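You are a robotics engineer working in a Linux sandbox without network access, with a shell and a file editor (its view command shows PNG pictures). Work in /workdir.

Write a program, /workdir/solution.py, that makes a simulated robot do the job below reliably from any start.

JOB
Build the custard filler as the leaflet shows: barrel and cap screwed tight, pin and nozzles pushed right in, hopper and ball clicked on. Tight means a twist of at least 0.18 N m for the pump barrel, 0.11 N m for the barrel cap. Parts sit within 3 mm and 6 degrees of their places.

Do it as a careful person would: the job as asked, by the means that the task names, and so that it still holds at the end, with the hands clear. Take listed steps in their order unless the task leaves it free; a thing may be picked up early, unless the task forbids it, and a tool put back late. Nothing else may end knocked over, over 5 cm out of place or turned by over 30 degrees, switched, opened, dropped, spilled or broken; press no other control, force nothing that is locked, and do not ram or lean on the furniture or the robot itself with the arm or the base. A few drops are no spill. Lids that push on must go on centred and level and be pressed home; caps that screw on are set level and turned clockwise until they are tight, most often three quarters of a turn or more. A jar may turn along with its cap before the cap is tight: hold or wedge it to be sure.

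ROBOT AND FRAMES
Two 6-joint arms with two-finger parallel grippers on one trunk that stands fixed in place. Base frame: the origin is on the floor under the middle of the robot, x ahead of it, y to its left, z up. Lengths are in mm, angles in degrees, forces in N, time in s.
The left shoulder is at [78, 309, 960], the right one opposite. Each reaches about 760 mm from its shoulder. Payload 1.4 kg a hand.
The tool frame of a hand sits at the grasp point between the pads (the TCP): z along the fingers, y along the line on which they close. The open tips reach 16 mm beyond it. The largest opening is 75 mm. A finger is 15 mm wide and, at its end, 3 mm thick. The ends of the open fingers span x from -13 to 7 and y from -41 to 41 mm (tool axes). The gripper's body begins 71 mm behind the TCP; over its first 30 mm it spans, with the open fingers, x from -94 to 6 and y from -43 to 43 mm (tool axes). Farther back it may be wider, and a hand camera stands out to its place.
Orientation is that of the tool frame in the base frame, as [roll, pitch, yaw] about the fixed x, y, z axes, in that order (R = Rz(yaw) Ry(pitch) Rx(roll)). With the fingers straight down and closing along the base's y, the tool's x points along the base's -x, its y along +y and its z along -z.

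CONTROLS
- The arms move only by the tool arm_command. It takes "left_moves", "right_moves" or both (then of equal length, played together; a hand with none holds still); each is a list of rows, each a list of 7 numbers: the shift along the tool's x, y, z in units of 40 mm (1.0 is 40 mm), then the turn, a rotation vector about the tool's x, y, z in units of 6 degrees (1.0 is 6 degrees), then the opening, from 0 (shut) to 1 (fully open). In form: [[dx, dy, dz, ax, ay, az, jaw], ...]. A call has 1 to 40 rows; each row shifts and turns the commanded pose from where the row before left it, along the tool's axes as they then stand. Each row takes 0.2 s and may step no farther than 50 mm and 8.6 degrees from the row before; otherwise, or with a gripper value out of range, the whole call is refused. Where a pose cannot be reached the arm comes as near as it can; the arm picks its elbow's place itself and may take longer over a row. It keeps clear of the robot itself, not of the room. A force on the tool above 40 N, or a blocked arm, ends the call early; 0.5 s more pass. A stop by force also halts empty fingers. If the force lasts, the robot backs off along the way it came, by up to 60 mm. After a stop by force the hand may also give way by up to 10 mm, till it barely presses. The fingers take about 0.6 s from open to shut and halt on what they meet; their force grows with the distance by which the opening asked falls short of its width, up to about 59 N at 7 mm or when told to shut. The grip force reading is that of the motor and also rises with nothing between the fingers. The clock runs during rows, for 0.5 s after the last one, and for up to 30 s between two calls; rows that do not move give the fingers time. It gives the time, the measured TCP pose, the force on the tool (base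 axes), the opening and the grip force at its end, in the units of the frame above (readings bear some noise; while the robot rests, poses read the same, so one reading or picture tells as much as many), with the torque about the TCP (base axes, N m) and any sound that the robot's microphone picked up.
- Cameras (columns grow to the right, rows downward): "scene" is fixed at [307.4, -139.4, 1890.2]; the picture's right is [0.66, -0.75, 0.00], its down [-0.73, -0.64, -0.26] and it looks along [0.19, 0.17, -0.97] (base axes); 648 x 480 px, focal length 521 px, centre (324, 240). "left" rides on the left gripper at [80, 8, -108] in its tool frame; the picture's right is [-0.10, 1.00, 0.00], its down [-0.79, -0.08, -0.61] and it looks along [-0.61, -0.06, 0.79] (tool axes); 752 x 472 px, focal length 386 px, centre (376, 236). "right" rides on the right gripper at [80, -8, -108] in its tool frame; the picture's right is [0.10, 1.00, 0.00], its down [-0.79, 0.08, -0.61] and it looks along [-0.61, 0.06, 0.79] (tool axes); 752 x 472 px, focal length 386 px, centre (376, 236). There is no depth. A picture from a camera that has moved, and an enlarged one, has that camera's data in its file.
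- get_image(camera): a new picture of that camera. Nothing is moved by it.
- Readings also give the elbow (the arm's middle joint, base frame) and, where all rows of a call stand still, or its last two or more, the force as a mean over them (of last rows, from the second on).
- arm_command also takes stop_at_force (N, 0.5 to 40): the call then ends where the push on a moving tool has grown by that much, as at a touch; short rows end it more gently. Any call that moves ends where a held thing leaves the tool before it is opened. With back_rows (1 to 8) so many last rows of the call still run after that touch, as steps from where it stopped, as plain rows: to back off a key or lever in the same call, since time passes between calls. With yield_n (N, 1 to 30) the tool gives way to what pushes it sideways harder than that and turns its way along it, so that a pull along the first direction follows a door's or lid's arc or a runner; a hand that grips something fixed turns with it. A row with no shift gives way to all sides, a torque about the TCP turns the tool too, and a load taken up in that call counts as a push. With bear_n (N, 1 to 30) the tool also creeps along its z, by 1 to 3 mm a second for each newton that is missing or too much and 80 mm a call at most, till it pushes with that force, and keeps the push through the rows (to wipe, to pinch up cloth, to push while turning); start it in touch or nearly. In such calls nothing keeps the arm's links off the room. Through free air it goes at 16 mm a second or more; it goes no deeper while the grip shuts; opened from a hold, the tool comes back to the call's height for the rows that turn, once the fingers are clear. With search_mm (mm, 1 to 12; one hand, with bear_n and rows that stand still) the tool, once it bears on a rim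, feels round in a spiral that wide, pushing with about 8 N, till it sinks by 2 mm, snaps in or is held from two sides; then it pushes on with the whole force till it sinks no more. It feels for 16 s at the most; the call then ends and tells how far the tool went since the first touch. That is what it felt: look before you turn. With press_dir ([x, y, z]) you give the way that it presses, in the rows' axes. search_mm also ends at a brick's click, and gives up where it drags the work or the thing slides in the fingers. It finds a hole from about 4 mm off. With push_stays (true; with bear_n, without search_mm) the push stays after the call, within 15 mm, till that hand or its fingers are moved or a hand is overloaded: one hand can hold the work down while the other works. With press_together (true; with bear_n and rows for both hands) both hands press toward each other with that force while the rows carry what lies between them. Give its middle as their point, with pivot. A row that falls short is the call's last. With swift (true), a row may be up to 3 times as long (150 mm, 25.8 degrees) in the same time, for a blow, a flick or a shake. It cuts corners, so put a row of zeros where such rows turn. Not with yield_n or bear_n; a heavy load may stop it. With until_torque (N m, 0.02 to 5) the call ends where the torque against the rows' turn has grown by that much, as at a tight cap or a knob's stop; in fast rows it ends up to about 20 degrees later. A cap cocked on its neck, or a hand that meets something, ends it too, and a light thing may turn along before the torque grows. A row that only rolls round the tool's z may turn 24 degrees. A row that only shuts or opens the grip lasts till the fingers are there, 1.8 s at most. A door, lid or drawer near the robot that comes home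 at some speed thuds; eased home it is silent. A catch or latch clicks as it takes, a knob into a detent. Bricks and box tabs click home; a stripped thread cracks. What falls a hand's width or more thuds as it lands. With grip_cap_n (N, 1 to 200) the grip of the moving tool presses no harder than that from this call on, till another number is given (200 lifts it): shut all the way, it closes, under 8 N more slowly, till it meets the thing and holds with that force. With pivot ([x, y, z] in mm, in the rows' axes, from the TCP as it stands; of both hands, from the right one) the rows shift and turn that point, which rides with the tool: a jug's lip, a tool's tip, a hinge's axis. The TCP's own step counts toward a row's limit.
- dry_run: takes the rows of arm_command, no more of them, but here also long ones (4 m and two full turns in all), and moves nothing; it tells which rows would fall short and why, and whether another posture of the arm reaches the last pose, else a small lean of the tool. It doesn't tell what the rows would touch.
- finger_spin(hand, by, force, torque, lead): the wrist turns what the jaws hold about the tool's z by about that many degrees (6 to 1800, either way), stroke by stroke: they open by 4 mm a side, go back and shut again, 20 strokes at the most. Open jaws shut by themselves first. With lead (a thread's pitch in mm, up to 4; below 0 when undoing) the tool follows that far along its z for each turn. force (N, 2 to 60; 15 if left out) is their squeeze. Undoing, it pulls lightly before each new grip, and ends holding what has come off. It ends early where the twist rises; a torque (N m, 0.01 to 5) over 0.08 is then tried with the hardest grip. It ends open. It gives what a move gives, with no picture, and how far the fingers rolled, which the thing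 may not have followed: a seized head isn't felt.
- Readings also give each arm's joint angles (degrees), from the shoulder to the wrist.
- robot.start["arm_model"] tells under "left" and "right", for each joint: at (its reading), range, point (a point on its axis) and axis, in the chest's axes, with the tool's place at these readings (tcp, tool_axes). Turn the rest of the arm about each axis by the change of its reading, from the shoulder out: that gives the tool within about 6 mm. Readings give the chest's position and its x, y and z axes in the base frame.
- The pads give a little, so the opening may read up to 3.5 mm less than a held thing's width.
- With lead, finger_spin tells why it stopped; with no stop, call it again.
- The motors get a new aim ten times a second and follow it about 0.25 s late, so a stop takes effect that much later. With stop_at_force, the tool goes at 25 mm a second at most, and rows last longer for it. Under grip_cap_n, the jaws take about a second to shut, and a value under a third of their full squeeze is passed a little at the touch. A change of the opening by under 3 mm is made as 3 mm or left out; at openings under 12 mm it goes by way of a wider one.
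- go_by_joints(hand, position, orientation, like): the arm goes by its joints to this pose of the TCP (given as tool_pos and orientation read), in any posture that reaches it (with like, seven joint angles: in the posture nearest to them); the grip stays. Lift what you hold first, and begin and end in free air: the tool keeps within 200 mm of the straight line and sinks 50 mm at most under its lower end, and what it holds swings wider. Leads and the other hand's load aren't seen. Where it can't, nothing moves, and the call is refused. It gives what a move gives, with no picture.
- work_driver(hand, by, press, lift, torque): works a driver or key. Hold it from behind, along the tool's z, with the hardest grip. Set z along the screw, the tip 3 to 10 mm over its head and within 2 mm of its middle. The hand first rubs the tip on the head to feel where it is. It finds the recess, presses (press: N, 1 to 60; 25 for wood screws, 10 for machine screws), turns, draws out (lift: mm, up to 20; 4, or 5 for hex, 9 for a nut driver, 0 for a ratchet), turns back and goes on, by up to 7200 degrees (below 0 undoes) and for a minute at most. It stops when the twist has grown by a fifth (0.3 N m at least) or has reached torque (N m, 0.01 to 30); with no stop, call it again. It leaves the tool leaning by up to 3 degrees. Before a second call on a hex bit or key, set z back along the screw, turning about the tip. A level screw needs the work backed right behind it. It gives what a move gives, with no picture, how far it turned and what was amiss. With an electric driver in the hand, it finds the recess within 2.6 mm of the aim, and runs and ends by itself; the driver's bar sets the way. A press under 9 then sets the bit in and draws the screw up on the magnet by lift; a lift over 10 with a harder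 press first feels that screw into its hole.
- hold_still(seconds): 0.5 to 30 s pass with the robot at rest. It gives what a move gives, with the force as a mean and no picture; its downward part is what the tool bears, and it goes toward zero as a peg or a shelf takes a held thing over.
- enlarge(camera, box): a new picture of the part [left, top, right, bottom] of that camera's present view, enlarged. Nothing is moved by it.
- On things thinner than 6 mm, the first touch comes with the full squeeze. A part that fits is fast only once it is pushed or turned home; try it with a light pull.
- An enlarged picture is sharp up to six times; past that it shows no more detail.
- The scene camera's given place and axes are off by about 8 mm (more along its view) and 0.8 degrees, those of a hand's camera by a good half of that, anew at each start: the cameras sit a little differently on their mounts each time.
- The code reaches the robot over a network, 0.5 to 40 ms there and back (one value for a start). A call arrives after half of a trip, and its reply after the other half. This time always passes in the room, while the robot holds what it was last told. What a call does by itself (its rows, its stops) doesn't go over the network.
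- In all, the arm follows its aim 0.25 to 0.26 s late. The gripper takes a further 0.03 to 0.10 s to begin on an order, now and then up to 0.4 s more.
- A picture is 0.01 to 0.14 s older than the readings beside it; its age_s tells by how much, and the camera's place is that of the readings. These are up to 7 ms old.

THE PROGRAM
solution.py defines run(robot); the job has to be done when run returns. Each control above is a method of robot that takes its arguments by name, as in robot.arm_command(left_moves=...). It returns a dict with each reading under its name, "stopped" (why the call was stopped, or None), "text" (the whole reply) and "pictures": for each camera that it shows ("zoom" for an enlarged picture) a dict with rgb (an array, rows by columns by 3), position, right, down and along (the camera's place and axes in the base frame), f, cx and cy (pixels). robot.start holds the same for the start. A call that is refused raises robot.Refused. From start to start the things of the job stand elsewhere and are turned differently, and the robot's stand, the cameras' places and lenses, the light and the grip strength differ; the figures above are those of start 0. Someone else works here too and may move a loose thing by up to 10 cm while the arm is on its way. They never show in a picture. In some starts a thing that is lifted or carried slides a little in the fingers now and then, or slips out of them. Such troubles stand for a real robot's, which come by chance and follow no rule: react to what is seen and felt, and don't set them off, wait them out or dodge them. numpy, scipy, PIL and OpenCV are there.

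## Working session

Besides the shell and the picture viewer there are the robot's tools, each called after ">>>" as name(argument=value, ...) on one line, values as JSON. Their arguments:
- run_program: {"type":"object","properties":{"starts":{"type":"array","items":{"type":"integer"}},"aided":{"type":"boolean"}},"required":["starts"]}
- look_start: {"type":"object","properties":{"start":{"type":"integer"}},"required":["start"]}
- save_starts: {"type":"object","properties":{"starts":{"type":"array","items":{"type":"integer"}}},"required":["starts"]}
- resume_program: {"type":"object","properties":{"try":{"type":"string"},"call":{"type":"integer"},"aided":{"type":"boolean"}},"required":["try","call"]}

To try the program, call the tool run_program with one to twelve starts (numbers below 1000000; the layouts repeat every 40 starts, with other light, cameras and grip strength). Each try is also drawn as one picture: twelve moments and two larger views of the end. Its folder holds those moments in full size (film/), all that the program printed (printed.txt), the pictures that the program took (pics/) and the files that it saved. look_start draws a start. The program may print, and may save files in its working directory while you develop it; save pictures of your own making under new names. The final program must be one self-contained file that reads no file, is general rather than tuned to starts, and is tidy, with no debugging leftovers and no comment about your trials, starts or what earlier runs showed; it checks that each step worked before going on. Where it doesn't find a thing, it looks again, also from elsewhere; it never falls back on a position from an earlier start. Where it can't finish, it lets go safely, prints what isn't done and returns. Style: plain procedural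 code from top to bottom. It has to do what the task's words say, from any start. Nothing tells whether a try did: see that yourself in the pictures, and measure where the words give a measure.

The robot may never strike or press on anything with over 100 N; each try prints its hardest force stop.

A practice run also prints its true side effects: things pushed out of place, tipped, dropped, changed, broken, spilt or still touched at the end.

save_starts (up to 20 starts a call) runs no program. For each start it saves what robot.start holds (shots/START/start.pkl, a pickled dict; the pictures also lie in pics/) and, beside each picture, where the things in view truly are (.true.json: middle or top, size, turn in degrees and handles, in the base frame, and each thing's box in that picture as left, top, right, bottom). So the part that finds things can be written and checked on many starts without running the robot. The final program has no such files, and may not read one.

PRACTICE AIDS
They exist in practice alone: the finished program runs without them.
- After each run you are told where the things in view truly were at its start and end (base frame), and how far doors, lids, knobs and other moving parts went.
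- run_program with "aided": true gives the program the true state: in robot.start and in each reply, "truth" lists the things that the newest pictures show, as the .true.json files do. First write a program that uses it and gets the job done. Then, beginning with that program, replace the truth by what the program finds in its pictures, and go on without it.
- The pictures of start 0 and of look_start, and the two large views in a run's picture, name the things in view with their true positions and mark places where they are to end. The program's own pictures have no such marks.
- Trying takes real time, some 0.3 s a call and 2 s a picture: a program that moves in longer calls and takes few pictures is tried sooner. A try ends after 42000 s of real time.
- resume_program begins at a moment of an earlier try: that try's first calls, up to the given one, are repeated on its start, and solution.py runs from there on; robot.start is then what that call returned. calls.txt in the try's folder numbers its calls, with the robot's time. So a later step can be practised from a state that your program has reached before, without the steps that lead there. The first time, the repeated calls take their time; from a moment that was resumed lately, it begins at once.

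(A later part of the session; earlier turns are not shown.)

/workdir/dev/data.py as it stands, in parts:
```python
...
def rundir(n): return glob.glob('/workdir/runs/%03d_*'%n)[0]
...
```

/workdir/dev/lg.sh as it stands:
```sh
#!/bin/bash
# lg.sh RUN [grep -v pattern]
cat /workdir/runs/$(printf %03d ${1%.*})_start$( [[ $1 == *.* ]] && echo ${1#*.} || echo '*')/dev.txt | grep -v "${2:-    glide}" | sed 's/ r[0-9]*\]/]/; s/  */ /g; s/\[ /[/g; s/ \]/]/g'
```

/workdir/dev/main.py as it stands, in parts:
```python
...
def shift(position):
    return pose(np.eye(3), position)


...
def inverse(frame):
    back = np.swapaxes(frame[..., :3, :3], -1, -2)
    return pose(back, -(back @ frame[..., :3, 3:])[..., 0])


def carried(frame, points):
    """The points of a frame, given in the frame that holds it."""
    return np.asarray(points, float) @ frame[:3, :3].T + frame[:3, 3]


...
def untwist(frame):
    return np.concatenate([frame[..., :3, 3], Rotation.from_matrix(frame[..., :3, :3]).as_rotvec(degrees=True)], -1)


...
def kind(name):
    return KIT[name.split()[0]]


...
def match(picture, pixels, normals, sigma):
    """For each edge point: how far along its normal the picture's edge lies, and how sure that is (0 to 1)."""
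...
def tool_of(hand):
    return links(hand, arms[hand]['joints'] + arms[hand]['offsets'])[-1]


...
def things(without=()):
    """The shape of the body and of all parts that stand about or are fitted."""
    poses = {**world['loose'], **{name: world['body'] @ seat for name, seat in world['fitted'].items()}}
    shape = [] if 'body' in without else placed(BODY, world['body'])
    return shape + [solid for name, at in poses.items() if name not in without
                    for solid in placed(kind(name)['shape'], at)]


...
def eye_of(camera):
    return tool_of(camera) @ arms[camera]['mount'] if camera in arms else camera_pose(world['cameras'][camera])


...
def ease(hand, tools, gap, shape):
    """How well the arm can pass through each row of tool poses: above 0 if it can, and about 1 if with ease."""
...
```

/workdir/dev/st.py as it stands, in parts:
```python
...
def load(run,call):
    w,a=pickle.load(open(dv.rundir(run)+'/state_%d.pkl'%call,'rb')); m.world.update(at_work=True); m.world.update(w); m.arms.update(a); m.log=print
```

```bash
cd /workdir/dev; cat src/e_looking.py
```

```text
# ---------------------------------------------------------------- looking

BODY_MIDDLE = np.array([0, -20, 60.0])
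BODY_INSIDE = filling(BODY, -99, 0, 100)
BOARD = box(-455, 475, -185, 140, -100, 0)


def camera_pose(picture):
    return pose(np.array([picture['right'], picture['down'], picture['along']]).T, picture['position'])


def snap(camera, points=None):
    """A picture from a camera, or an enlarged one that takes in the given points."""
    if camera in arms and not arms[camera].get('rested'):
        note(controls.hold_still(seconds=0.5))
        arms[camera]['rested'] = True
    if points is None:
        picture = controls.get_image(camera=camera)['pictures'][camera]
    else:
        whole = {**world['cameras'][camera], 'pose': eye_of(camera)}
        size = np.array([whole['cx'], whole['cy']])
        pixels = project(whole, points)
        half = size * np.clip((np.ptp(pixels, axis=0) / 2 / size).max(), 0.3, 0.95)
        middle = np.clip((pixels.min(0) + pixels.max(0)) / 2, half, 2 * size - half)
        window = [int(round(edge)) for edge in (*(middle - half), *(middle + half))]
        picture = controls.enlarge(camera=camera, box=window)['pictures']['zoom']
    picture = dict(picture, pose=eye_of(camera), hand=[])
    if camera in arms:
        picture['hand'] = placed(hand_shape(arms[camera]['gap']), tool_of(camera))
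    return picture


def eye_of(camera):
    return tool_of(camera) @ arms[camera]['mount'] if camera in arms else camera_pose(world['cameras'][camera])


def corners(middle, radius):
    return middle + radius * np.vstack([np.eye(3), -np.eye(3)])


def viewpoint(hand, target, away, tilt, swing=0, roll=0):
    """A free pose from which the hand's camera sees a point past the fingers, from about that far and at about that tilt."""
    heading = heading_of(target[:2] - [60, 300 * SIDE[hand]]) + swing
    for more, less in sorted(itertools.product((0, 40, 80, -40, 130, -80, 190, 260, -120), (0, 15, 30, 45)),
                             key=lambda change: max(change[0], -2 * change[0]) + 7 * change[1]):
        eye = shift(target) @ pointing(heading, tilt - less) @ turn(Z, roll) @ shift((away + more) * np.array([0.45, 0, -0.89]))
        tool = eye @ shift(-arms[hand]['mount'][:3, 3])
        joints = joints_for(hand, tool)
        if (room_in_joints(joints) > 8 and clearance(hand, [joints], 75, things())[0] > 35
                and not hidden(STAND, target[None], eye[:3, 3], -20)[0]):
            return tool
    return None


def find_body():
    """Seeks the body all over the scene camera's picture, by its edges."""
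    picture = snap('scene')
    places = np.array([[x, y, 750.0] for x in range(150, 800, 9) for y in range(-650, 650, 9)])
    places = places[in_view(picture, places, [])]
    tiles, candidates = np.unique(places[:, :2] // 330, axis=0, return_inverse=True)[1], []
    for tile in (places[tiles == k] for k in range(tiles.max() + 1)):
        for yaw in range(0, 360, 8):
            at = shift(tile.mean(0)) @ turn(Z, yaw)
            points, _, normals = visible_edges(picture, placed(BODY[:6], at), [], 9)
            if len(points) > 40:
                pixels = project(picture, tile[:, None] + (points - at[:3, 3]))
                scores = edge_score(picture, pixels, normals, 2) / len(points)
                candidates.append((scores.max(), shift(tile[scores.argmax()]) @ turn(Z, yaw)))
    fits = [fit([picture], BODY, at, at, [6, 6, 12, 0.5, 0.5, 3])
            for _, at in sorted(candidates, key=lambda candidate: -candidate[0])[:10]]
    at = max(fits, key=lambda result: result[1])[0]
    close = snap('scene', corners(carried(at, BODY_MIDDLE), 170))
    at, quality = fit([close], BODY, at, at, [4, 4, 12, 0.6, 0.6, 1.5])
    return shift(at[:3, 3]) @ turn(Z, heading_of(at[:, 0])), quality


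def calibrate_camera(hand, pictures):
    """Finds where the camera sits on the hand, from the open fingers in its pictures."""
    arm = arms[hand]
    lines = [(np.array(edge[k:k + 2]) + [0, arm['gap'] / 2, 0]) * [1, side, 1]
             for side in (1, -1) for edge in FINGER_EDGES for k in range(len(edge) - 1)]
    shape = [dict(frame=np.eye(4), lines=lines, middle=np.zeros(3), radius=0, opaque=False)]
    pictures = [dict(picture, pose=arm['mount'], hand=[]) for picture in pictures]
    error, quality = fit(pictures, shape, np.eye(4), arm['mount'], [4, 4, 4, 0.4, 0.4, 0.4])
    if quality > 0.35:
        arm['mount'] = inverse(error) @ arm['mount']


def calibrate_joints(views, first_guess):
    """Finds the offsets of the joint readings and the body's pose that explain the hand cameras' views of it."""
    def misfit(numbers):
        body, errors = first_guess @ shift(numbers[12:15]) @ turn(Z, numbers[15]), []
        for hand, joints, seen in views:
            eye = links(hand, joints + numbers[:12].reshape(2, 6)[list(SIDE).index(hand)])[-1] @ arms[hand]['mount']
            errors.extend(untwist(inverse(body @ shift(BODY_MIDDLE)) @ eye @ seen @ shift(BODY_MIDDLE)) * [1, 1, 1, 5, 5, 5])
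        return np.r_[errors, numbers / ([1.5] * 12 + [15, 15, 15, 1.5])]

    numbers = least_squares(misfit, np.zeros(16), loss='soft_l1', f_scale=2).x
    arms['left']['offsets'], arms['right']['offsets'] = numbers[:6], numbers[6:12]
    world['body'] = world['board'] = first_guess @ shift(numbers[12:15]) @ turn(Z, numbers[15])


def nearer_hand(point):
    return min(SIDE, key=lambda hand: length(point[:2] - [60, 300 * SIDE[hand]]))


def mind_unseen():
    """Keeps the arms as high over the board as the tallest part whose place is not known."""
    height = max(np.ptp(kind(name)['edges'][:, 2]) for name in SEATS if name not in {**world['loose'], **world['fitted']})
    world['unseen'] = placed([box(-500, 520, -200, 150, 0, height + 5)], world['board'])


def look_at(target, *view):
    """A list with an enlarged picture of a point from the nearer hand, or an empty one if that has no such view."""
    hand = nearer_hand(target)
    tool = viewpoint(hand, target, *view)
    if tool is None or arms[hand]['held']:
        return []
    if arms[hand]['jaw'] < 75:
        open_jaw(hand, 75)
    travel(hand, tool)
    return [dict(snap(hand, corners(target, 75)), wood=wood_colour(snap(hand)))]


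def calibrate(hand, views, first_guess):
    """Looks at the body and the board from several sides, to correct the hand's camera and joint readings."""
    pictures, known = [], 0
    for x, *view in ((0, 400, 15), (0, 270, 45, 0, -20), (0, 290, 35, 30), (0, 290, 35, -30, 15), (0, 380, 45),
                     (0, 450, 55, 0, 20), (0, 450, 40, -20), (-220, 380, 10), (-370, 340, 20, 15), (-340, 340, 20, -20),
                     (220, 380, 10), (370, 340, 20, -15), (340, 340, 20, 20)):
        target = carried(world['body'], BODY_MIDDLE if x == 0 else [x, 10, 20])
        tool = viewpoint(hand, target, *view) if (known < 4 if x == 0 else nearer_hand(target) == hand) else None
        if tool is None:
            continue
        travel(hand, tool)
        settle(hand, tool)
        pictures.append(dict(snap(hand), joints=arms[hand]['joints']))
        if in_view(pictures[-1], carried(world['body'], BODY_INSIDE), []).mean() < 0.4:
            continue
        seen, middle = world['body'], world['body'] @ shift(BODY_MIDDLE)
        for spread in ([6, 6, 6, 1, 1, 1] if known else [16, 16, 16, 2.5, 2.5, 2.5], [3, 3, 3, 0.7, 0.7, 0.7]):
            seen, quality = fit(pictures[-1:], BODY, seen, middle, spread)
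        if quality > 0.45:
            known += 1
            views.append((hand, arms[hand]['joints'], inverse(pictures[-1]['pose']) @ seen))
            calibrate_joints(views, first_guess)
    if not views:
        raise Trouble('the %s camera does not find the body' % hand)
    calibrate_camera(hand, pictures)
    calibrate_joints(views, first_guess)
    return pictures


def wood_colour(picture):
    wood = carried(world['board'], np.mgrid[-440:450:12, -170:120:12, 0:1].reshape(3, -1).T)
    wood = wood[in_view(picture, wood, things() + STAND)]
    return np.median(colours(picture, wood), 0) if len(wood) >= 10 else None


def likeness(picture, part):
    """A copy of the picture whose colours tell how much each pixel has the colour of a part."""
    colours(picture, Z)
    off = (picture['colours'] - picture['wood'] - part['colour']) / (0.3 * np.abs(part['colour']) + [0.07, 0.05, 0.45])
    return dict(picture, colours=np.exp(-0.5 * (off ** 2).sum(2)))


def contrast(like, part, at, places=np.zeros(3)):
    """How much more a part's colour shows inside its outline than around it, with its pose shifted to each place."""
    return sum(sign * colours(like, places[..., None, :] + carried(at, part[key])).mean(-1)
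               for sign, key in ((1, 'inside'), (-1, 'around')))


def peg_shows(pictures, at):
    """How well the handle's peg and hole are found. Only they tell which way round it lies."""
    bar, *rest = kind('handle')['shape']
    return fit(pictures, rest, at, at, [0.7] * 3 + [0] * 3, placed([bar], at))[1]


def confirm(views, name, at, slope):
    """Fits a loose part in the views that show it best. Gives its pose, and how well its edges and colour agree."""
    part, others, worths = kind(name), things([name]) + STAND, []
    shares = [in_view(picture, carried(at, part['skin']), others).mean() for picture, _ in views]
    order = np.argsort([length(picture['pose'][:3, 3] - at[:3, 3]) for picture, _ in views])
    for picture, like in [views[k] for k in order if shares[k] > max(0.4, max(shares) - 0.15 - slope)][:3]:
        wide = 4 + 0.15 * length(part['skin'] - part['middle']).max() * (not worths)
        spread = [wide, wide, 1.5 + slope / 4, slope, slope, 0 if part['axis'] is Z and at[2, 2] > 0.9 else wide / 2 + slope]
        frame, sides, results = shift(carried(at, part['middle'])) @ turn(Z, heading_of(at[:, 0])), [0], []
        if name == 'handle':  # its long edges are all alike, so it is tried from side to side
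            sides, spread = (0, -7, 7, -14, 14)[:3 if worths else 5], [wide, 2, 1.5 + slope / 4, slope, slope / 3, 1 + slope / 2]
        for side in sides:
            found, worth = fit([picture], part['shape'], shift(side * frame[:3, 1]) @ at, frame, spread, others)
            worth += 0.4 * (peg_shows([picture], found) - 0.3) if name == 'handle' else 0
            results.append((worth + 0.5 * contrast(like, part, found), found))
        worth, found = max(results, key=lambda result: result[0])
        at, worths = found if worth > max(worths, default=0) else at, sorted(worths + [worth])[-2:]
    apart = distance(others, carried(at, part['skin'])).min() > -1 - slope / 2
    return at, apart * (sum(worths) + 0.1) / (len(worths) + 0.25)


def views_of(pictures, name):
    return [(picture, likeness(picture, kind(name))) for picture in pictures if picture['wood'] is not None]


def search(pictures, name, fallen):
    """Seeks a part in pictures. Gives a pose, and how well it fits.

    A part that stands on the board as it was laid out is sought by its colour. One that may have fallen is sought in
    every lie, on the table and on the body too, and by its edges as well.
    """
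    part, others, views = kind(name), things([name]) + STAND, views_of(pictures, name)
    step = 90 if not fallen else 6 if name == 'handle' else 15
    facings = np.array([world['board'] @ turn(Z, yaw) @ lie for lie in part['lies'][:None if fallen else 1]
                        for yaw in range(0, 360, 360 if part['axis'] is Z and lie[2, 2] > 0.9 else step)])
    middles = facings[:, :3] @ [*part['middle'], 1]
    facings = shift(-middles * [1, 1, 0] - world['board'][2, 3] * Z) @ facings
    places = np.mgrid[-560:580:4, -290:200:4, 0:1].reshape(3, -1).T
    inland = -distance([BOARD], places - 50 * Z)
    places = carried(world['board'], places - np.outer(12 * (inland < 0), Z))[(inland > 15) | fallen]
    for level, rise in ((6, 11.6), (30, 50)):  # on the body's plate and block
        places[distance(placed(BODY[:2], world['body']), places + level * Z) < 0, 2] += rise * fallen
    up = (middles[:, 2].min() - world['board'][2, 3]) * Z
    places = places[distance(others, places + up) > (2 if fallen else 8)]
    scores, counts = np.zeros((len(facings), len(places))), np.full(len(places), 0.3)
    for picture, like in views:
        seen = in_view(picture, places + up, others)
        counts += seen
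        if not fallen:
            seen &= colours(dict(like, colours=cv2.dilate(like['colours'], np.ones((25, 25)))), places + up) > 0.4
        for facing, row in zip(facings, scores if seen.any() else ()):
            row[seen] += contrast(like, part, facing, places[seen])
            if fallen:
                centre = np.median(places[seen], 0)
                points, _, normals = visible_edges(dict(picture, hand=[]), placed(part['shape'], shift(centre) @ facing), [], 12)
                pixels = project(picture, places[seen, None] + (points - centre))
                row[seen] += 1.5 * edge_score(picture, pixels, normals, 6) / (len(points) + 5)
    results = []
    for k in peaks(places, scores.max(0) / counts, 20, 3 if fallen else 6):
        near = np.flatnonzero(length(places - places[k]) < 13)
        for way in peaks(facings[:, :3, :3].reshape(-1, 9), scores[:, near].max(1), 0.6, 4 if fallen else 2):
            at = shift(places[near[(scores[way] / counts)[near].argmax()]]) @ facings[way]
            results.append(confirm(views, name, at, 8 * fallen))
    return max(results, key=lambda result: max(result[1], 0.5), default=(None, 0))  # of poor fits, the likeliest place


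def find_again(name, near):
    """Seeks a part in close pictures of spot after spot, the nearest first. Two views have to agree on it."""
    world['loose'].pop(name, None)
    mind_unseen()
    spots = carried(world['board'], np.mgrid[-495:530:113, -230:131:90, 10:11].reshape(3, -1).T)
    spots = np.vstack([[*near[:2], spots[0, 2]], spots])
    ways, best = ((250, 15, 0), (250, 35, 25), (250, 35, -25)), (None, 0.5)
    for count, (spot, k) in enumerate(sorted(itertools.product(spots, range(3)),
                                             key=lambda look: length(look[0] - spots[0]) + 140 * look[1])[:70]):
        pictures = look_at(spot, *ways[k])
        at, worth = search(pictures, name, True)
        if worth > best[1]:
            middle = carried(at, kind(name)['middle'])
            more = next(filter(None, (look_at(middle, *way) for way in (ways[k - 1], ways[k - 2], (300, 22, 12), (300, 22, -12)))), [])
            results = [confirm(views_of(pictures + more, name), name, guess, 8) for guess in (at, search(more, name, True)[0])
                       if guess is not None and length(carried(guess, kind(name)['middle']) - middle) < 25]
            best = max([best] + [(at, worth * (1 if more else 0.85)) for at, worth in results], key=lambda result: result[1])
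            log('  candidate', name, count, round(worth, 2), [round(result[1], 2) for result in results])  #dev
        if best[1] > max(0.59 if kind(name)['opaque'] else 0.51, 0.66 - 0.015 * count):
            break
    world['unseen'] = []
    if best[0] is None:
        raise Trouble('the %s is not to be found' % name)
    world['loose'][name] = best[0]


def get_ready():
    """Finds the body, calibrates both arms on it, and finds the parts."""
    world.update(cameras=controls.start['pictures'], loose={}, fitted={}, unseen=[], cradles=[], snaps=0, clicked=set())
    for hand in SIDE:
        arms[hand] = dict(offsets=np.zeros(6), lag=np.array([FRICTION_LAG] * 2), jaw=75, held=None, home=True, stays=[])
    note(controls.start)
    for hand, arm in arms.items():
        arm['mount'] = inverse(tool_of(hand)) @ camera_pose(world['cameras'][hand])
    for swing in (0, -50, 45):
        for hand in SIDE:
            set_aim(hand, HOME + [swing, 0, 0, 0, 0, 0])
        at, quality = find_body()
        if quality > 0.42:
            break
    else:
        raise Trouble('the filler body is not to be seen')
    for hand in SIDE if swing else ():
        set_aim(hand, HOME)
    world.update(body=at, board=at, body_in_scene=at, body_lost=False)
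    mind_unseen()
    views = []
    pictures = {hand: calibrate(hand, views, at) for hand in SIDE}
    for hand, arm in arms.items():
        for picture in pictures[hand]:
            tool = links(hand, picture['joints'] + arm['offsets'])[-1]
            picture.update(pose=tool @ arm['mount'], hand=placed(hand_shape(75), tool))
            picture['wood'] = wood_colour(picture)
    doubtful = {}
    for name in sorted(SEATS, key=lambda name: list(KIT).index(name.split()[0])):  # the plainest first
        found, worth = search(pictures['left'] + pictures['right'], name, False)
        (world['loose'] if worth > 0.63 else doubtful)[name] = world['board'] if found is None else found
    for name, guess in doubtful.items():
        find_again(name, carried(guess, kind(name)['middle']))
    world['cradles'] = things(['body'] + [name for name in SEATS if not kind(name)['rest']])
    world['unseen'] = []
```

```bash
cd /workdir/dev; cat src/c_vision.py
```

```text
# ---------------------------------------------------------------- fitting shapes to pictures
# A picture carries its camera's pose in the base frame, and the shape of the hand that hides some of it.

def project(picture, points):
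    local = carried(inverse(picture['pose']), points)
    scale = picture['f'] / np.maximum(local[..., 2:], 1e-3)
    return local[..., :2] * scale + [picture['cx'] - 0.5, picture['cy'] - 0.5]


def in_view(picture, points, blockers):
    pixels, eye = project(picture, points), picture['pose'][:3, 3]
    seen = ((pixels > 3) & (pixels < np.array(picture['rgb'].shape[1::-1]) - 4)).all(1)
    seen[seen] = ~hidden(picture['hand'], points[seen], eye, -1.2)
    seen[seen] = ~hidden(blockers, points[seen], eye, 0.25)
    return seen


def visible_edges(picture, shape, blockers, spacing):
    """Points on the shape's edges that the picture should show, their pixels and the edges' normals there."""
    eye = picture['pose'][:3, 3]
    away = length(carried(shape[0]['frame'], shape[0]['middle']) - eye)
    points, directions = outline(shape, eye, spacing * max(away, 80) / picture['f'])
    seen = in_view(picture, points, shape + blockers)
    pixels = project(picture, points[seen])
    along = project(picture, points[seen] + 0.1 * directions[seen]) - pixels
    return points[seen], pixels, along[:, ::-1] * [-1, 1] / (length(along)[:, None] + 1e-9)


def gradients(picture):
    if 'gradients' not in picture:
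        smooth = cv2.GaussianBlur(np.sqrt(picture['rgb'].astype('f4') + 20) * 24, (0, 0), 0.9)
        picture['gradients'] = [cv2.Sobel(smooth, cv2.CV_32F, k, 1 - k, scale=1 / 8) for k in (1, 0)]
        picture['grain'] = max(1.0, 2.5 * float(np.median(length(picture['gradients'][0][::4, ::4]))))
    return picture['gradients']


def edge_maps(picture, blur):
    """How much each pixel looks like an edge, for eight directions of its normal. Kept in bytes, as hundredths."""
    if 'maps' not in picture:
        gx, gy = gradients(picture)
        xx, xy, yy = (cv2.GaussianBlur(np.einsum('ijk,ijk->ij', a, b), (0, 0), 0.7)
                      for a, b in ((gx, gx), (gx, gy), (gy, gy)))
        across = [np.sqrt(np.maximum(0, cos * cos * xx + 2 * cos * sin * xy + sin * sin * yy))
                  for angle in np.arange(8) * np.pi / 8 for cos, sin in [np.float32([np.cos(angle), np.sin(angle)])]]
        picture['maps'] = {0: [np.int8(100 * np.maximum(0, across[k] - 1.5 * across[k - 4]) / (across[k] + 2 * picture['grain']))
                               for k in range(8)]}
    maps = picture['maps']
    if blur not in maps:
        peaked = [cv2.GaussianBlur(m, (0, 0), blur) - cv2.blur(m, (int(8 * blur + 9) | 1,) * 2) for m in np.float32(maps[0])]
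        maps[blur] = np.int8(np.rint(blur * np.array(peaked)).clip(-127, 127))
    return maps[blur]


def edge_score(picture, pixels, normals, blur):
    """How well edge points lie on the picture's edges; the points run along the last axis but one."""
    maps = edge_maps(picture, blur)
    way = np.rint(np.arctan2(normals[..., 1], normals[..., 0]) * 8 / np.pi).astype(int) % 8
    at = np.rint(pixels.clip(0, np.array(maps.shape[:0:-1]) - 1)).astype(int)
    return maps[way, at[..., 1], at[..., 0]].sum(-1) / 100


def match(picture, pixels, normals, sigma):
    """For each edge point: how far along its normal the picture's edge lies, and how sure that is (0 to 1)."""
    gx, gy = gradients(picture)
    steps = np.arange(-int(3 * sigma + 2.5), int(3 * sigma + 2.5) + 1)
    nx, ny, along, across = normals[:, :1], normals[:, 1:], 0, 0
    for side in (-1.5, 0, 1.5):
        x, y = np.float32(pixels[:, :1] + steps * nx + side * ny), np.float32(pixels[:, 1:] + steps * ny - side * nx)
        a, b = cv2.remap(gx, x, y, cv2.INTER_CUBIC), cv2.remap(gy, x, y, cv2.INTER_CUBIC)
        across = across + (a * nx[..., None] + b * ny[..., None]) / 3
        along = along + (a * ny[..., None] - b * nx[..., None]) / 3
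    before, here, after = (length(across)[:, k:len(steps) - 2 + k] for k in range(3))
    peak = (here > before) & (here >= after)
    offset = steps[1:-1] + np.where(peak, 0.5 * (before - after) / np.minimum(before - 2 * here + after, -1e-6), 0)
    strength = np.maximum(0, here - 1.5 * length(along)[:, 1:-1]) ** 2 / (here ** 2 + (1.5 * picture['grain']) ** 2)
    weight = peak * strength * np.sqrt(here / (here.max(1)[:, None] + 1e-6)) * np.exp(-0.5 * (offset / sigma) ** 2)
    total = weight.sum(1)
    return (weight * offset).sum(1) / (total + 1e-9), total / (total + 0.15)


def fit(pictures, shape, guess, frame, spread, blockers=()):
    """Moves a shape from a guessed pose until its edges lie on those of the pictures.

    spread tells how far off the guess may be: shifts along the axes of frame, then turns about them.
    Gives the pose and the share of its edges that were found.
    """
    spread = np.array(spread, float)

    def moved(x):
        return frame @ twist(x * spread) @ inverse(frame)

    def linearise(x, spacing):
        views, now = [], moved(x)
        nudges = [moved(x + 0.01 * unit) @ inverse(now) for unit in np.eye(6)]
        for picture in pictures:
            points, pixels, normals = visible_edges(picture, placed(shape, now @ guess), list(blockers), spacing)
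            if len(points):
                slopes = np.stack([project(picture, carried(nudge, points)) - pixels for nudge in nudges], 2) / 0.01
                views.append((picture, pixels, normals, slopes))
        return views

    rng, x = np.random.default_rng(0), np.zeros(6)
    views = linearise(x, 5)
    total = sum(len(view[1]) for view in views)
    if total < 10:
        return guess, 0.0
    metric = sum(np.einsum('iak,ial->kl', view[3], view[3]) for view in views) / total
    size = np.sqrt(np.trace(metric))
    views = [(picture, *(array[keep] for array in arrays)) for picture, *arrays in views
             for keep in [rng.random(len(arrays[0])) < 300 / total]]

    def best(trials, blur, count):
        score = sum(edge_score(picture, pixels + (trials @ slopes.reshape(-1, 6).T).reshape(len(trials), -1, 2),
                               normals, blur) for picture, pixels, normals, slopes in views)
        return trials[np.argsort(0.0015 * (trials ** 2).sum(1) - score / min(total, 300))[:count]]

    trials = rng.normal(size=(int(np.clip(120 * size, 500, 4000)), 6)) * 1.3 * (spread > 0)
    for blur in [b for b in (6, 3, 3, 1.5, 1.5, 1.5) if b <= max(1.5, size / 2.5)]:
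        trials = best(trials, blur, 25)
        scatter = np.linalg.cholesky(np.linalg.inv(metric * 6 / blur ** 2 + 3 * np.eye(6)))
        trials = np.vstack([trials, np.repeat(trials, 20, 0) + rng.normal(size=(500, 6)) @ scatter.T * (spread > 0)])
    x, quality = best(trials, 1.5, 1)[0], 0.0
    for sigma in (2.5, 1.5, 1.0, 1.0):
        stiffness, pull, weights = np.eye(6), -x, []
        for picture, pixels, normals, slopes in linearise(x, 5):
            offset, weight = match(picture, pixels, normals, sigma)
            rows = np.einsum('ia,iak->ik', normals, slopes)
            stiffness = stiffness + 0.4 * rows.T @ (rows * weight[:, None])
            pull = pull + 0.4 * rows.T @ (weight * offset)
            weights.extend(weight)
        x, quality = x + np.linalg.solve(stiffness, pull), sum(weights) / (len(weights) + 5)
    return twist(untwist(moved(x) @ guess)), quality


def peaks(places, scores, apart, count):
    """The indices of the best places that lie some way apart."""
    found, scores = [], scores.copy()
    while len(found) < count and scores.max(initial=0) > 0:
        found.append(scores.argmax())
        scores[length(places - places[found[-1]]) < apart] = 0
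    return found


def colours(picture, points):
    """The logarithms of red / green, blue / green and brightness where the picture shows the points."""
    if 'colours' not in picture:
        red, green, blue = np.log(cv2.GaussianBlur(picture['rgb'].astype('f4'), (0, 0), 1.2) + 12).transpose(2, 0, 1)
        picture['colours'] = np.dstack([red - green, blue - green, green])
    at = np.rint(project(picture, points).clip(0, np.array(picture['rgb'].shape[1::-1]) - 1)).astype(int)
    return picture['colours'][at[..., 1], at[..., 0]]
```

```bash
cd /workdir/runs; grep -H -E "grasp hopper|seat of the hopper" 0[6-8]*/dev.txt | sed 's/dev.txt://' | cut -c1-130 | tail -40
```

```text
060_start17/[90 142s r191]   grasp hopper right tilt 54 0.48 1.14
060_start17/[115 179s r248] TROUBLE the body is not to be seen from the seat of the hopper
060_start17/[133 210s r311] TROUBLE the body is not to be seen from the seat of the hopper
060_start17/[146 230s r353]   grasp hopper right tilt 22 1.13 1.12
061_start12/[1502 1888s r5344]   grasp hopper left tilt 30 1.12 1.12
064_start9/[593 845s r1002]   grasp hopper left tilt 34 3.35 True
065_start16/[1534 1911s r4060]   grasp hopper left tilt 34 1.98 True
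066_start55/[1473 1748s r3861]   grasp hopper left tilt 34 3.35 True
066_start58/[1348 1659s r4037]   grasp hopper left tilt 34 3.12 True
068_start41/[1206 1505s r2515]   grasp hopper left tilt 34 2.77 True
068_start46/[1369 1648s r2826]   grasp hopper left tilt 34 3.04 True
069_start53/[1227 1576s r2929]   grasp hopper left tilt 34 2.84 True
069_start55/[1238 1583s r2927]   grasp hopper left tilt 34 3.2 True
082_start21/[1199 1736s r4383]   grasp hopper left tilt 34 3.35 True
082_start22/[1336 2051s r4785]   grasp hopper right tilt 66 0.69 False
082_start22/[1352 2083s r4816]   grasp hopper right tilt 66 0.76 False
082_start22/[1372 2117s r4850]   grasp hopper right tilt 34 3.32 True
082_start22/[1391 2144s r4875] TROUBLE the body is not to be seen from the seat of the hopper 
082_start22/[1403 2170s r4904] TROUBLE the body is not to be seen from the seat of the hopper 
082_start22/[1416 2192s r4933]   grasp hopper right tilt 22 3.33 True
082_start26/[1284 1819s r4465]   grasp hopper left tilt 34 2.39 True
```

```bash
cd /workdir/dev; ./lg.sh 82.22 "grep -v -e glide -e runup -e trim" | awk -F'[][ ]' '$2>=1416' | cut -c1-170 | head -120; cat st.py; ls /workdir/runs/082_start22/state_1[2-4]*
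```

```text
[1416 2192s] find_body () 0.17 [-457.5 -311.7 37.4 0. 0. 179.3]
[1416 2192s] grasp hopper right tilt 22 3.33 True
[1420 2206s] fit hopper [1420] q 0.81 d [-1.1 -1.7 -0.6 0.1 -1.2 0.]
[1421 2208s] runup [1.3 -0.2 1.3 1. 1.2 1.3] [[0.6, 0.7, 0.5], [1.1, 0.6, 0.8]]
[1422 2209s] runup [1.2 0.8 0.9 1. 0.9 0.8] [[0.6, 0.6, 0.5], [1.2, 0.7, 0.8]]
[1423 2211s] glide [0.6 0.7 1.6 -2.5 0.7 0.6] err [0.01 0.23 -0.04 0.23 -0.03 0.03] aim-read [0.24 0.8 0.54 -0.62 0.44 0.68] L
[1425 2212s] fit hopper [1425] q 0.79 d [-0.7 1.1 -0.2 0.4 -0.2 0.]
[1426 2214s] glide [0. 0.9 2.9 -3.7 -0.3 0.1] err [0. -0.06 -0.16 0.25 -0.19 -0.25] aim-read [0.08 0.66 0.4 -0.45 -0.32 0.42] 
[1427 2215s] pick miss [-0.2 0.4 -0.2 -0.1 0.1 0.2]
[1429 2218s] gap 2.6 for 3.4 [0.5 0.7 -0.3 -0.2 0.2 0.2]
[1430 2220s] glide [0. -1.5 -3.2 4.8 0. 0.] err [-0. -0.43 0.28 -0.71 -0. 0.04] aim-read [0. -1.5 -0.4 -0.1 0.13 0.25] 
[1432 2221s] fit hopper [1432] q 0.19 d [0. 0. 0. -0. -0. -0.]
[1432 2221s] fit hopper [1432] q 0.76 d [0.2 1.1 0.4 2.2 0.3 -0.8]
[1432 2221s] pinch hopper [0.9 -0.6 0.4]
[1436 2227s] fit body [1435] q 0.60 d [-4.3 -1.8 1.4 -0.4 1.2 0.]
[1436 2227s] fit body [1435, 1436] q 0.67 d [-0.1 -0.2 -0.1 -0.1 0. 0.]
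[1436 2227s] fit hopper [1436] q 0.45 d [-0. -0. 0. 0. -0. 0.]
[1436 2227s] fit hopper [1436] q 0.77 d [-0. 0.9 0.1 0. 0. 0.1]
[1436 2227s] look hopper [4.4 -2.6 28. 0. -1.8 -0.] verr 
[1438 2231s] runup [1. 0.3 1.1 1.1 1. 0.7] [[0.5, 0.7, 0.6], [1.4, 0.5, 0.7]]
[1439 2232s] runup [1. 1. 0.9 0.9 1. 0.7] [[0.5, 0.5, 0.6], [1.4, 0.6, 0.7]]
[1440 2234s] glide [0.5 0.8 2.4 -2.6 0.8 0.6] err [-0.05 -0.15 -0.5 0.06 0.11 -0.31] aim-read [0.19 0.34 -0.02 -0.64 0.55 0.25] L
[1443 2235s] fit body [1442] q 0.55 d [1.8 2.1 -0.4 0.1 -0.1 -0.]
[1443 2235s] fit body [1442, 1443] q 0.63 d [0. 0.3 -0.3 0.1 -0. -0.]
[1443 2235s] fit hopper [1443] q 0.47 d [-0. 0. -0. 0. 0. 0.]
[1443 2235s] fit hopper [1443] q 0.77 d [-0. 0.9 0. 0. -0. 0.]
[1443 2235s] look hopper [0.2 -5.2 19.4 -0.6 -0.3 -0.2] verr 
[1444 2238s] runup [0.8 1.4 1. 1.2 1. 0.8] [[0.5, 0.2, 0.2], [1.3, 0.7, 0.9]]
[1445 2239s] glide [0.3 1.1 2.8 -3.3 0.8 0.7] err [-0.05 0.1 -0.3 0.52 -0.17 -0.12] aim-read [0.14 0.61 -0.09 -0.4 0.34 0.18] L
[1448 2240s] fit body [1447] q 0.59 d [-0.1 -0.2 -0.1 -0. 0. 0.]
[1448 2240s] fit body [1447, 1448] q 0.62 d [-0. -0.2 -0.2 -0. 0. 0.]
[1448 2240s] fit hopper [1448] q 0.47 d [0. 0. -0. 0. 0. -0.]
[1448 2240s] fit hopper [1448] q 0.78 d [-0.1 0.9 0. -0. -0. 0.1]
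[1448 2240s] look hopper [-0.8 1.2 22.3 0.3 0.1 -0.2] verr 
[1448 2240s] trim [-1.44 -0.47] 9.8
[1449 2243s] trim [-1.65 0.53] 9.8
[1450 2245s] trim [2.31 0.23] 10.7
[1451 2246s] trim [-2.88 0.03] 10.2
[1452 2248s] trim [-0.95 0.04] 10.7
[1453 2249s] trim [0.55 -0.04] 11.0
[1454 2251s] dip 0.0 [0.7 -0.4 6.2 -0.8 -1.3 0.1]
[1457 2252s] fit body [1456] q 0.60 d [0.5 0.6 0.1 -0. -0. 0.]
[1457 2252s] fit body [1456, 1457] q 0.65 d [-0. 0.1 -0. -0.1 -0. 0.1]
[1457 2252s] fit hopper [1457] q 0.46 d [-0. 0. -0. 0. 0. -0.]
[1457 2252s] fit hopper [1457] q 0.76 d [-0. 0.9 0. 0. 0. 0.1]
[1457 2252s] look hopper [0.1 -0.9 6.1 -0.7 -1.2 -0.] verr 
[1457 2252s] STATE entered hopper
[1458 2254s] glide [-0.2 -1.7 4.2 -3.9 -0.3 -0.1] err [-0.12 0.18 0.47 -0.46 0.09 0.25] aim-read [-0.38 -1.1 0.48 -1.04 -0.1 -0.43] 
[1458 2254s] feed 0.5 [-1.5 -0.2 3.9 0.1 0.2 0.4] [2.7 0.4 1.]
[1459 2256s] glide [-0.1 0.2 0.5 -0.5 0.1 0.3] err [-0.12 0.2 0.28 -0.25 0.09 -0.16] aim-read [-0.07 0.77 0.3 -0.84 0.08 0.07] 
[1459 2256s] feed 0.5 [-1.6 -0.8 3.2 0. 0.3 0.] [0.3 0.1 3.8]
[1460 2257s] glide [-0.1 0.2 0.3 -0.3 0.1 -0.2] err [-0.12 0.2 0.28 -0.26 0.09 -0.04] aim-read [-0.1 0.77 0.29 -0.85 0.11 -0.73] 
[1460 2257s] feed 0.5 [-1.5 -0.7 3.2 0. 0.2 0.1] [0.6 0.4 3.6]
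[1461 2258s] glide [-0.1 0.2 0.3 -0.3 0.1 -0.] err [-0.12 0.15 0.32 -0.26 0.09 -0.04] aim-read [-0.13 0.72 0.33 -0.84 0.1 -0.23] 
[1461 2258s] feed 0.5 [-1.6 -0.6 3.1 0. 0.2 0.1] [-1.5 1.1 2.5]
[1462 2259s] glide [-0.1 0.2 0.3 -0.3 0.1 -0.] err [-0.12 0.15 0.32 -0.26 0.09 -0.04] aim-read [-0.04 0.72 0.33 -0.84 0.1 -0.23] 
[1462 2259s] feed 0.5 [-1.6 -0.6 3.1 0. 0.2 0.1] [-0.3 -0.6 3.9]
[1463 2260s] glide [-0.1 0.2 0.3 -0.3 0.1 -0.] err [-0.12 0.14 0.31 -0.25 0.09 -0.04] aim-read [-0.05 0.71 0.33 -0.83 0.1 -0.24] 
[1463 2260s] feed 0.5 [-1.6 -0.6 3. 0. 0.2 0.1] [-0.28 0.25 2.31]
[1466 2264s] glide [-0. -0.4 -6.3 6.6 -0. -0.] err [-0. 0.44 -0.27 0.41 -0. -0.02] aim-read [-0.04 -0.83 -1.12 0.83 0.05 -0.25] 
[1469 2265s] fit body [1468] q 0.00 d [-0. 0. 0. 0. -0. 0.]
[1469 2265s] fit body [1468, 1469] q 0.59 d [-0.4 -0. -0. 0. -0.1 0.]
[1469 2265s] look hopper 
[1469 2265s] fit hopper [1469] q 0.73 d [-0.7 -2. -1.8 -2.2 -1.1 -0.1]
[1469 2265s] SEATED hopper 0.73 [0.5 -4.5 -1.5 -2.2 -1.1 -0.1] verr 
[1474 2272s] fit body [1473] q 0.63 d [-1.4 0.7 2.4 0.2 -0.3 -0.1]
[1474 2272s] fit body [1473, 1474] q 0.69 d [-0.1 0.2 -0.2 0. 0.1 0.1]
[1474 2272s] look hopper 
[1474 2272s] fit hopper [1474] q 0.77 d [1.3 -1.7 4.2 0.2 0. -0.1]
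[1474 2272s] SEATED hopper 0.77 [1.3 -1.5 4.1 0.2 0. -0.1] verr 
[1479 2278s] fit body [1478] q 0.68 d [-2.2 -0.3 2.3 0.2 0.9 -0.4]
[1479 2278s] fit body [1478, 1479] q 0.66 d [0.7 -0. 0.9 0. 0.1 -0.2]
[1479 2278s] look hopper 
[1479 2278s] fit hopper [1479] q 0.76 d [-2.8 -0.4 -0.7 -0.2 0.2 -0.1]
[1479 2278s] SEATED hopper 0.76 [-3. -0.7 -0.7 -0.2 0.2 -0.1] verr 
[1479 2278s] STATE hopper
[1479 2278s] grasp lid right tilt 42 2.7 True
[1483 2293s] fit lid [1483] q 0.76 d [-1.9 -5.9 -0.9 -0.8 0.9 0.]
[1484 2294s] runup [1. 1.1 1.6 1. 0.8 1.5] [[0.6, 0.3, 0.4], [1.2, 0.6, 0.6]]
[1485 2296s] glide [0.5 1.2 1.3 -1.9 0.6 1.2] err [0.06 0.19 0.1 0.13 0.02 0.08] aim-read [0.25 0.84 0.44 -0.48 0.42 0.47] L
[1487 2297s] fit lid [1487] q 0.73 d [-0.6 3.6 0.4 -0.3 -0.1 -0.]
[1488 2299s] glide [0.5 1.9 0.8 -2.2 0.5 0.4] err [0. 0.26 -0.34 0.41 0.04 -0.17] aim-read [0.2 1.03 0.07 -0.11 0.45 0.27] 
[1489 2300s] pick miss [1.4 -0.8 0.1 0.1 0.2 0.]
[1491 2303s] gap 22.6 for 23 [1.2 -0.6 0.1 0.1 0.1 0.]
[1492 2304s] glide [0. -2.5 -1.1 3.6 0. 0.] err [0. -0.09 -0.19 -0.01 0. -0.01] aim-read [-0.01 -1.25 -0.78 0.45 0.11 0.01] 
[1494 2306s] fit lid [1494] q 0.40 d [0. -0. -0. -0. 0. -0.]
[1494 2306s] fit lid [1494] q 0.73 d [-0.1 0.5 -0.4 0. -0.3 0.]
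[1494 2306s] pinch lid [0.5 -0.7 -1.3]
[1498 2313s] fit body [1497] q 0.55 d [7.2 0.8 -3.4 -0.7 -1.6 -0.5]
[1498 2313s] fit body [1497, 1498] q 0.56 d [-0.5 -0.5 0.2 0. -0.4 -0.1]
[1498 2313s] fit hopper [1497, 1498] q 0.75 d [3. 1.4 0.5 -0. -0.4 0.]
[1498 2313s] fit lid [1498] q 0.52 d [0. 0. 0. 0. 0. 0.]
[1498 2313s] fit lid [1498] q 0.72 d [0.1 0.4 -0.1 0. 0.1 0.]
[1498 2313s] look lid [-10.2 -46.4 52.1 0.4 1.8 0.3] [0.4 1.2 -0.3] verr 
[1500 2317s] runup [1.1 1. 0.9 1. 0.9 0.9] [[0.8, 0.3, 0.5], [1.2, 0.7, 0.5]]
[1501 2318s] glide [0.5 -0.8 2.7 -2.8 0.7 0.7] err [-0.01 -0.26 -0.1 -0.24 0.34 -0.35] aim-read [0.2 -1.41 0.21 -0.77 0.73 0.04] L
[1504 2319s] fit body [1503] q 0.51 d [-2.5 -0.3 -1. 0.1 0.1 0.2]
[1504 2319s] fit body [1503, 1504] q 0.55 d [-1. -1.9 1.1 0.3 0.1 0.4]
[1504 2319s] fit hopper [1503, 1504] q 0.70 d [0.2 0.2 0.4 -0. -0. -0.]
[1504 2319s] fit lid [1504] q 0.49 d [0. 0. 0. -0. 0. -0.]
[1504 2319s] fit lid [1504] q 0.70 d [0. 0.5 -0.1 0. 0. 0.]
[1504 2319s] look lid [3.6 0.3 14.5 -0.9 -0.4 -0.7] [0.6 1.4 0.1] verr 
[1505 2322s] runup [1.1 1.5 1.1 1.1 1. 1.] [[0.4, 0.3, 0.3], [1.5, 0.5, 0.7]]
[1506 2323s] glide [0.5 -1.2 3.1 -2.9 0.8 0.8] err [-0.02 -0.06 -0.21 0.17 0.31 0.08] aim-read [0.19 -1.55 0.13 -0.58 0.92 0.24] L
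[1509 2324s] fit body [1508] q 0.57 d [0.2 0.1 -0.8 0. -0. 0.1]
[1509 2324s] fit body [1508, 1509] q 0.62 d [-0.2 -0.1 0.1 0.2 -0.2 -0.]
[1509 2324s] fit hopper [1508, 1509] q 0.69 d [0.1 -0.3 0.5 -0.5 0.2 -0.]
[1509 2324s] fit lid [1509] q 0.50 d [-0. -0. 0. -0. 0. -0.]
[1509 2324s] fit lid [1509] q 0.71 d [-0. 0.5 0. 0. -0. 0.]
[1509 2324s] look lid [-0.6 -0.6 16.5 -0.5 0.3 0.1] [0.6 1. 0.6] verr 
[1509 2324s] trim [-0.36 1.] 8.5
[1510 2327s] trim [-0.38 -0.79] 10.2
[1511 2328s] trim [-0.55 -0.67] 10.0
[1512 2330s] dip 0.0 [1.2 -0. 2.5 -1.1 -1.8 0.]
[1515 2332s] fit body [1514] q 0.61 d [0.8 0.7 -0.4 0. -0.2 0.]
[1515 2332s] fit body [1514, 1515] q 0.64 d [0.2 0.2 -0.2 0.1 -0.2 0.1]
[1515 2332s] fit hopper [1514, 1515] q 0.80 d [-0.5 0.1 0.5 -0.1 0. 0.]
[1515 2332s] fit lid [1515] q 0.46 d [-0. 0. 0. -0. 0. -0.]
[1515 2332s] fit lid [1515] q 0.70 d [-0. 0.4 0. 0. -0.2 0.]
[1515 2332s] look lid [0.7 -0.8 2.7 -0.9 -1.4 -0.1] [0.1 1.1 1.] verr 
"""load(run,call): put a saved state into main for offline tests"""
import pickle,numpy as np, main as m, dv
def load(run,call):
    w,a=pickle.load(open(dv.rundir(run)+'/state_%d.pkl'%call,'rb')); m.world.update(at_work=True); m.world.update(w); m.arms.update(a); m.log=print
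/workdir/runs/082_start22/state_1260.pkl
/workdir/runs/082_start22/state_1336.pkl
/workdir/runs/082_start22/state_1391.pkl
/workdir/runs/082_start22/state_1403.pkl
/workdir/runs/082_start22/state_1457.pkl
/workdir/runs/082_start22/state_1479.pkl
```

```bash
cd /workdir/dev; sed -n 1,60p src/a_geometry.py; sed -n 1,20p src/b_kit.py; ls /workdir/runs/082_start21/state_1[1-4]* /workdir/runs/082_start26/state_1[1-4]*
```

```text
"""Builds the custard filler of the leaflet.

The hand cameras find each part by laying a model's edges on the picture. The same fit, with the part in the
fingers and its seat in one view, steers it in, and afterwards tells whether it is home.

Lengths are in mm, angles in degrees, forces in N and torques in N m. Poses are 4 x 4 matrices. The body's frame
has its origin on the board under the post, x toward the pump, y away from the nozzles and z up.
"""
import heapq
import itertools

import cv2
import numpy as np
from scipy.optimize import least_squares
from scipy.spatial import ConvexHull
from scipy.spatial.transform import Rotation


class Trouble(Exception):
    """Something did not go as planned."""


# ---------------------------------------------------------------- poses

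X, Y, Z = np.eye(3)


def pose(rotation, position):
    result = np.zeros(np.broadcast_shapes(np.shape(rotation)[:-2], np.shape(position)[:-1]) + (4, 4))
    result[..., :3, :3], result[..., :3, 3], result[..., 3, 3] = rotation, position, 1
    return result


def shift(position):
    return pose(np.eye(3), position)


def turn(axis, angle=1.0):
    """A turn about an axis through the origin; a list of angles gives a list of poses."""
    return pose(Rotation.from_rotvec(np.multiply.outer(angle, axis), degrees=True).as_matrix(), np.zeros(3))


def inverse(frame):
    back = np.swapaxes(frame[..., :3, :3], -1, -2)
    return pose(back, -(back @ frame[..., :3, 3:])[..., 0])


def carried(frame, points):
    """The points of a frame, given in the frame that holds it."""
    return np.asarray(points, float) @ frame[:3, :3].T + frame[:3, 3]


def twist(numbers):
    """The pose of a shift and a rotation vector."""
    return shift(numbers[:3]) @ turn(numbers[3:6])


def untwist(frame):
    return np.concatenate([frame[..., :3, 3], Rotation.from_matrix(frame[..., :3, :3]).as_rotvec(degrees=True)], -1)

# ---------------------------------------------------------------- the kit

ALONG_Y = turn(X, -90)
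INLET, PUMP = -80, 70
BODY = [
    box(-119.4, 124.4, -129.3, 39.2, 2.2, 11.6), box(-109.6, 103.9, -31, 31, 11.6, 61.5),
    *[lathe([(16.9, 61.5), (16.9, 79.5, 1), (15.6, 82), (11.9, 82), (11.9, 70, 1), (0, 70)], shift([x, 0, 0]))
      for x in (INLET, PUMP)],
    *[lathe([(0, -31), (8.9, -31, 1), (8.9, -56), (11.2, -56), (11.2, -31)], shift([x, 0, 43.6]) @ ALONG_Y)
      for x in (35, 85)],
    box(-11.8, 11.8, -15.7, 15.7, 61.5, 185.6), box(-15, -11.8, -15.7, 15.7, 170.6, 206),
    box(-11.8, 11.8, -15.7, -8.7, 185.6, 206), box(-11.8, 11.8, 8.7, 15.7, 185.6, 206),
    lathe([(5, -15.7)], shift([0, 0, 194]) @ ALONG_Y),
    *[box(20, 100, y - 1.4, y + 1.4, 11.6, 16.6) for y in (-123.7, -60.5)],
    *[box(x - 1.5, x + 1.5, -121.2, -63, 11.6, 16.6) for x in (6.5, 113.5)]]

# Upright parts have their origin in the middle of their foot, the handle in its hole, and the pin and the nozzles
# in the shoulder that seats, with y along the way in. rest: the origin's height over the board. axis: what the part
# is round about. colour: the logarithms of red / green, blue / green and brightness, each against the board's wood.
KIT = {
/workdir/runs/082_start21/state_110.pkl
/workdir/runs/082_start21/state_1130.pkl
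/workdir/runs/082_start21/state_116.pkl
/workdir/runs/082_start21/state_1161.pkl
/workdir/runs/082_start21/state_1199.pkl
/workdir/runs/082_start21/state_1243.pkl
/workdir/runs/082_start21/state_1249.pkl
/workdir/runs/082_start21/state_1282.pkl
/workdir/runs/082_start21/state_1298.pkl
/workdir/runs/082_start26/state_1117.pkl
/workdir/runs/082_start26/state_1146.pkl
/workdir/runs/082_start26/state_1177.pkl
/workdir/runs/082_start26/state_1215.pkl
/workdir/runs/082_start26/state_1246.pkl
/workdir/runs/082_start26/state_1284.pkl
/workdir/runs/082_start26/state_1320.pkl
/workdir/runs/082_start26/state_1331.pkl
/workdir/runs/082_start26/state_1367.pkl
/workdir/runs/082_start26/state_1387.pkl
```

```bash
cd /workdir/dev; cat > t50.py <<'E'
import st, main as m, numpy as np
np.set_printoptions(linewidth=200,suppress=True,precision=2)
def share(hand,tools):
    P=m.carried(m.world['body'],m.BODY_INSIDE)
    inv=m.inverse(tools@m.arms[hand]['mount'])
    local=P@np.swapaxes(inv[...,:3,:3],-1,-2)+inv[...,None,:3,3]
    return (np.abs(local[...,:2])<local[...,2:]*[0.97,0.61]).all(-1).mean(-1)
for run,call in (('82.22',1391),('82.22',1457),('82.21',1243),('82.26',1320)):
    st.load(run,call)
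    hand=[h for h in m.SIDE if m.arms[h]['held']][0]
    t=m.tool_of(hand); print(run,call,hand,len(m.BODY_INSIDE),'share now',share(hand,t), m.untwist(m.inverse(m.world['body'])@t).round(), 'cam',m.carried(m.inverse(m.world['body']),m.eye_of(hand)[:3,3]).round())
for run,call in (('82.22',1336),('82.21',1199),('82.26',1284)):
  st.load(run,call)
  for name in ('hopper',):
    part=m.kind(name); at=m.world['body']@m.shift(m.SEATS[name])
    steps=np.outer([part['drop'],part['entry']+10],-at[:3,:3]@part['way'])
    poses=at@part['turns']; tools=m.shift(steps)@(poses@part['grasps'][:,None])[:,:,None]
    for hand in m.SIDE:
        e=m.ease(hand,tools,part['width']+8,m.things([name])); s=share(hand,tools[:,:,1])
        for g in range(len(e)):
            tilt=round(np.degrees(np.arccos(-part['grasps'][g][2,2])))
            if tilt in (14,22,34) and e[g].max()>0:
                k=e[g].argmax(); w=np.where(e[g]>0,np.minimum(e[g],s[g]*3),-1); k2=w.argmax()
                print(run,hand,g,tilt,'best ease %.2f share %.2f | best both ease %.2f share %.2f'%(e[g,k],s[g,k],e[g,k2],s[g,k2]))
E
python3 t50.py
```

```text
82.22 1391 right 100 share now 0.0 [-114.  -36.  199. -149.   67.   45.] cam [ -29. -124.  248.]
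82.22 1457 right 100 share now 0.09 [-104.  -44.  179. -168.   46.   32.] cam [ -7. -94. 251.]
82.21 1243 left 100 share now 0.38 [-131.   -6.  174. -109.  110.   34.] cam [-133. -132.  221.]
82.26 1320 left 100 share now 0.13 [-130.   -9.  170. -114.  103.   34.] cam [-127. -128.  217.]
82.22 right 4 14 best ease 1.11 share 0.16 | best both ease 0.77 share 0.20
82.22 right 6 22 best ease 1.12 share 0.04 | best both ease 0.40 share 0.16
82.22 right 9 34 best ease 1.13 share 0.00 | best both ease 0.57 share 0.07
82.22 right 22 14 best ease 0.81 share 0.24 | best both ease 0.81 share 0.24
82.22 right 24 22 best ease 1.07 share 0.07 | best both ease 0.37 share 0.71
82.22 right 27 34 best ease 1.07 share 0.00 | best both ease 0.49 share 0.35
82.21 left 4 14 best ease 0.53 share 0.39 | best both ease 0.53 share 0.39
82.21 left 6 22 best ease 0.91 share 0.25 | best both ease 0.90 share 0.35
82.21 left 9 34 best ease 1.12 share 0.09 | best both ease 1.12 share 0.41
82.21 left 22 14 best ease 0.47 share 0.89 | best both ease 0.47 share 0.89
82.21 left 24 22 best ease 0.87 share 0.80 | best both ease 0.87 share 0.80
82.21 left 27 34 best ease 1.12 share 0.63 | best both ease 1.12 share 0.63
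82.26 left 6 22 best ease 0.43 share 0.18 | best both ease 0.43 share 0.18
82.26 left 9 34 best ease 1.12 share 0.05 | best both ease 0.97 share 0.30
82.26 left 24 22 best ease 0.37 share 0.72 | best both ease 0.37 share 0.72
82.26 left 27 34 best ease 1.07 share 0.50 | best both ease 1.07 share 0.50
```

```bash
cd /workdir/dev; cat > t51.py <<'E'
import st, main as m, numpy as np, re, glob, dv, collections
def share(hand,tools):
    P=m.carried(m.world['body'],m.BODY_INSIDE)
    inv=m.inverse(tools@m.arms[hand]['mount'])
    local=P@np.swapaxes(inv[...,:3,:3],-1,-2)+inv[...,None,:3,3]
    return (np.abs(local[...,:2])<local[...,2:]*[0.97,0.61]).all(-1).mean(-1)
R=collections.defaultdict(list)
for run in ('82.21','82.22','82.26','82.27','69.53','69.55','68.41','68.46','66.55','66.58','65.16','60.17'):
    for l in open(dv.rundir(run)+'/dev.txt'):
        g=re.match(r'\[(\d+) .*STATE entered (.*)',l)
        if g:
            try: st.load(run,int(g[1]))
            except Exception as e: continue
            hand=[h for h in m.SIDE if m.arms[h]['held']][0]
            R[g[2].strip()].append('%.2f'%share(hand,m.tool_of(hand)))
for k,v in R.items(): print(k,' '.join(v))
E
python3 t51.py
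```

```text
ring 1 0.71 0.29 0.73 0.64 0.73 0.76 0.68 0.74 0.67 0.73
ring 2 0.39 0.89 0.32 0.41 0.44 0.42 0.32 0.42 0.42 0.45 0.33
cone 1 0.80 0.68 0.67 0.78 0.77 0.84 0.77 0.78 0.86 0.74 0.65
cone 2 0.57 0.74 0.88 0.74 0.65 0.81 0.53 0.60 0.58 0.56 0.53
barrel 0.10 0.51 0.07 0.25 0.20 0.17 0.11 0.09 0.19 0.14 0.07
spring 0.60 0.78 0.42 0.51 0.48 0.52 0.53 0.51 0.52 0.62 0.46
piston 0.02 0.56 0.00 0.05 0.03 0.02 0.02 0.02 0.03 0.02 0.00
cap 0.07 0.66 0.07 0.07 0.06 0.06 0.08 0.05 0.07 0.06 0.07
collar 0.34 0.73 0.34 0.39 0.36 0.34 0.34 0.33 0.33 0.37 0.27
handle 0.15 0.57 0.06 0.06 0.15 0.15 0.04 0.03 0.28 0.25 0.15
pin 0.42 0.69 0.65 0.57 0.51 0.57 0.52 0.60 0.60 0.40 0.60 0.47
ball 0.16 0.79 0.25 0.25 0.17 0.30 0.23 0.19 0.26 0.24 0.15
tray 0.94 0.98 0.94 0.94 0.94 0.90 0.94 0.94 0.90 0.94 0.93
nozzle 1 1.00 1.00 1.00 1.00 1.00 0.99 1.00 1.00 0.99 0.99 1.00 1.00
nozzle 2 0.97 0.96 0.97 0.97 0.96 0.97 0.97 0.96 0.97 0.97
hopper 0.38 0.09 0.13 0.39 0.26 0.20 0.26 0.34 0.30 0.20 0.15
lid 0.42 0.03 0.19 0.21 0.29 0.29 0.21 0.42 0.30 0.16 0.01
```

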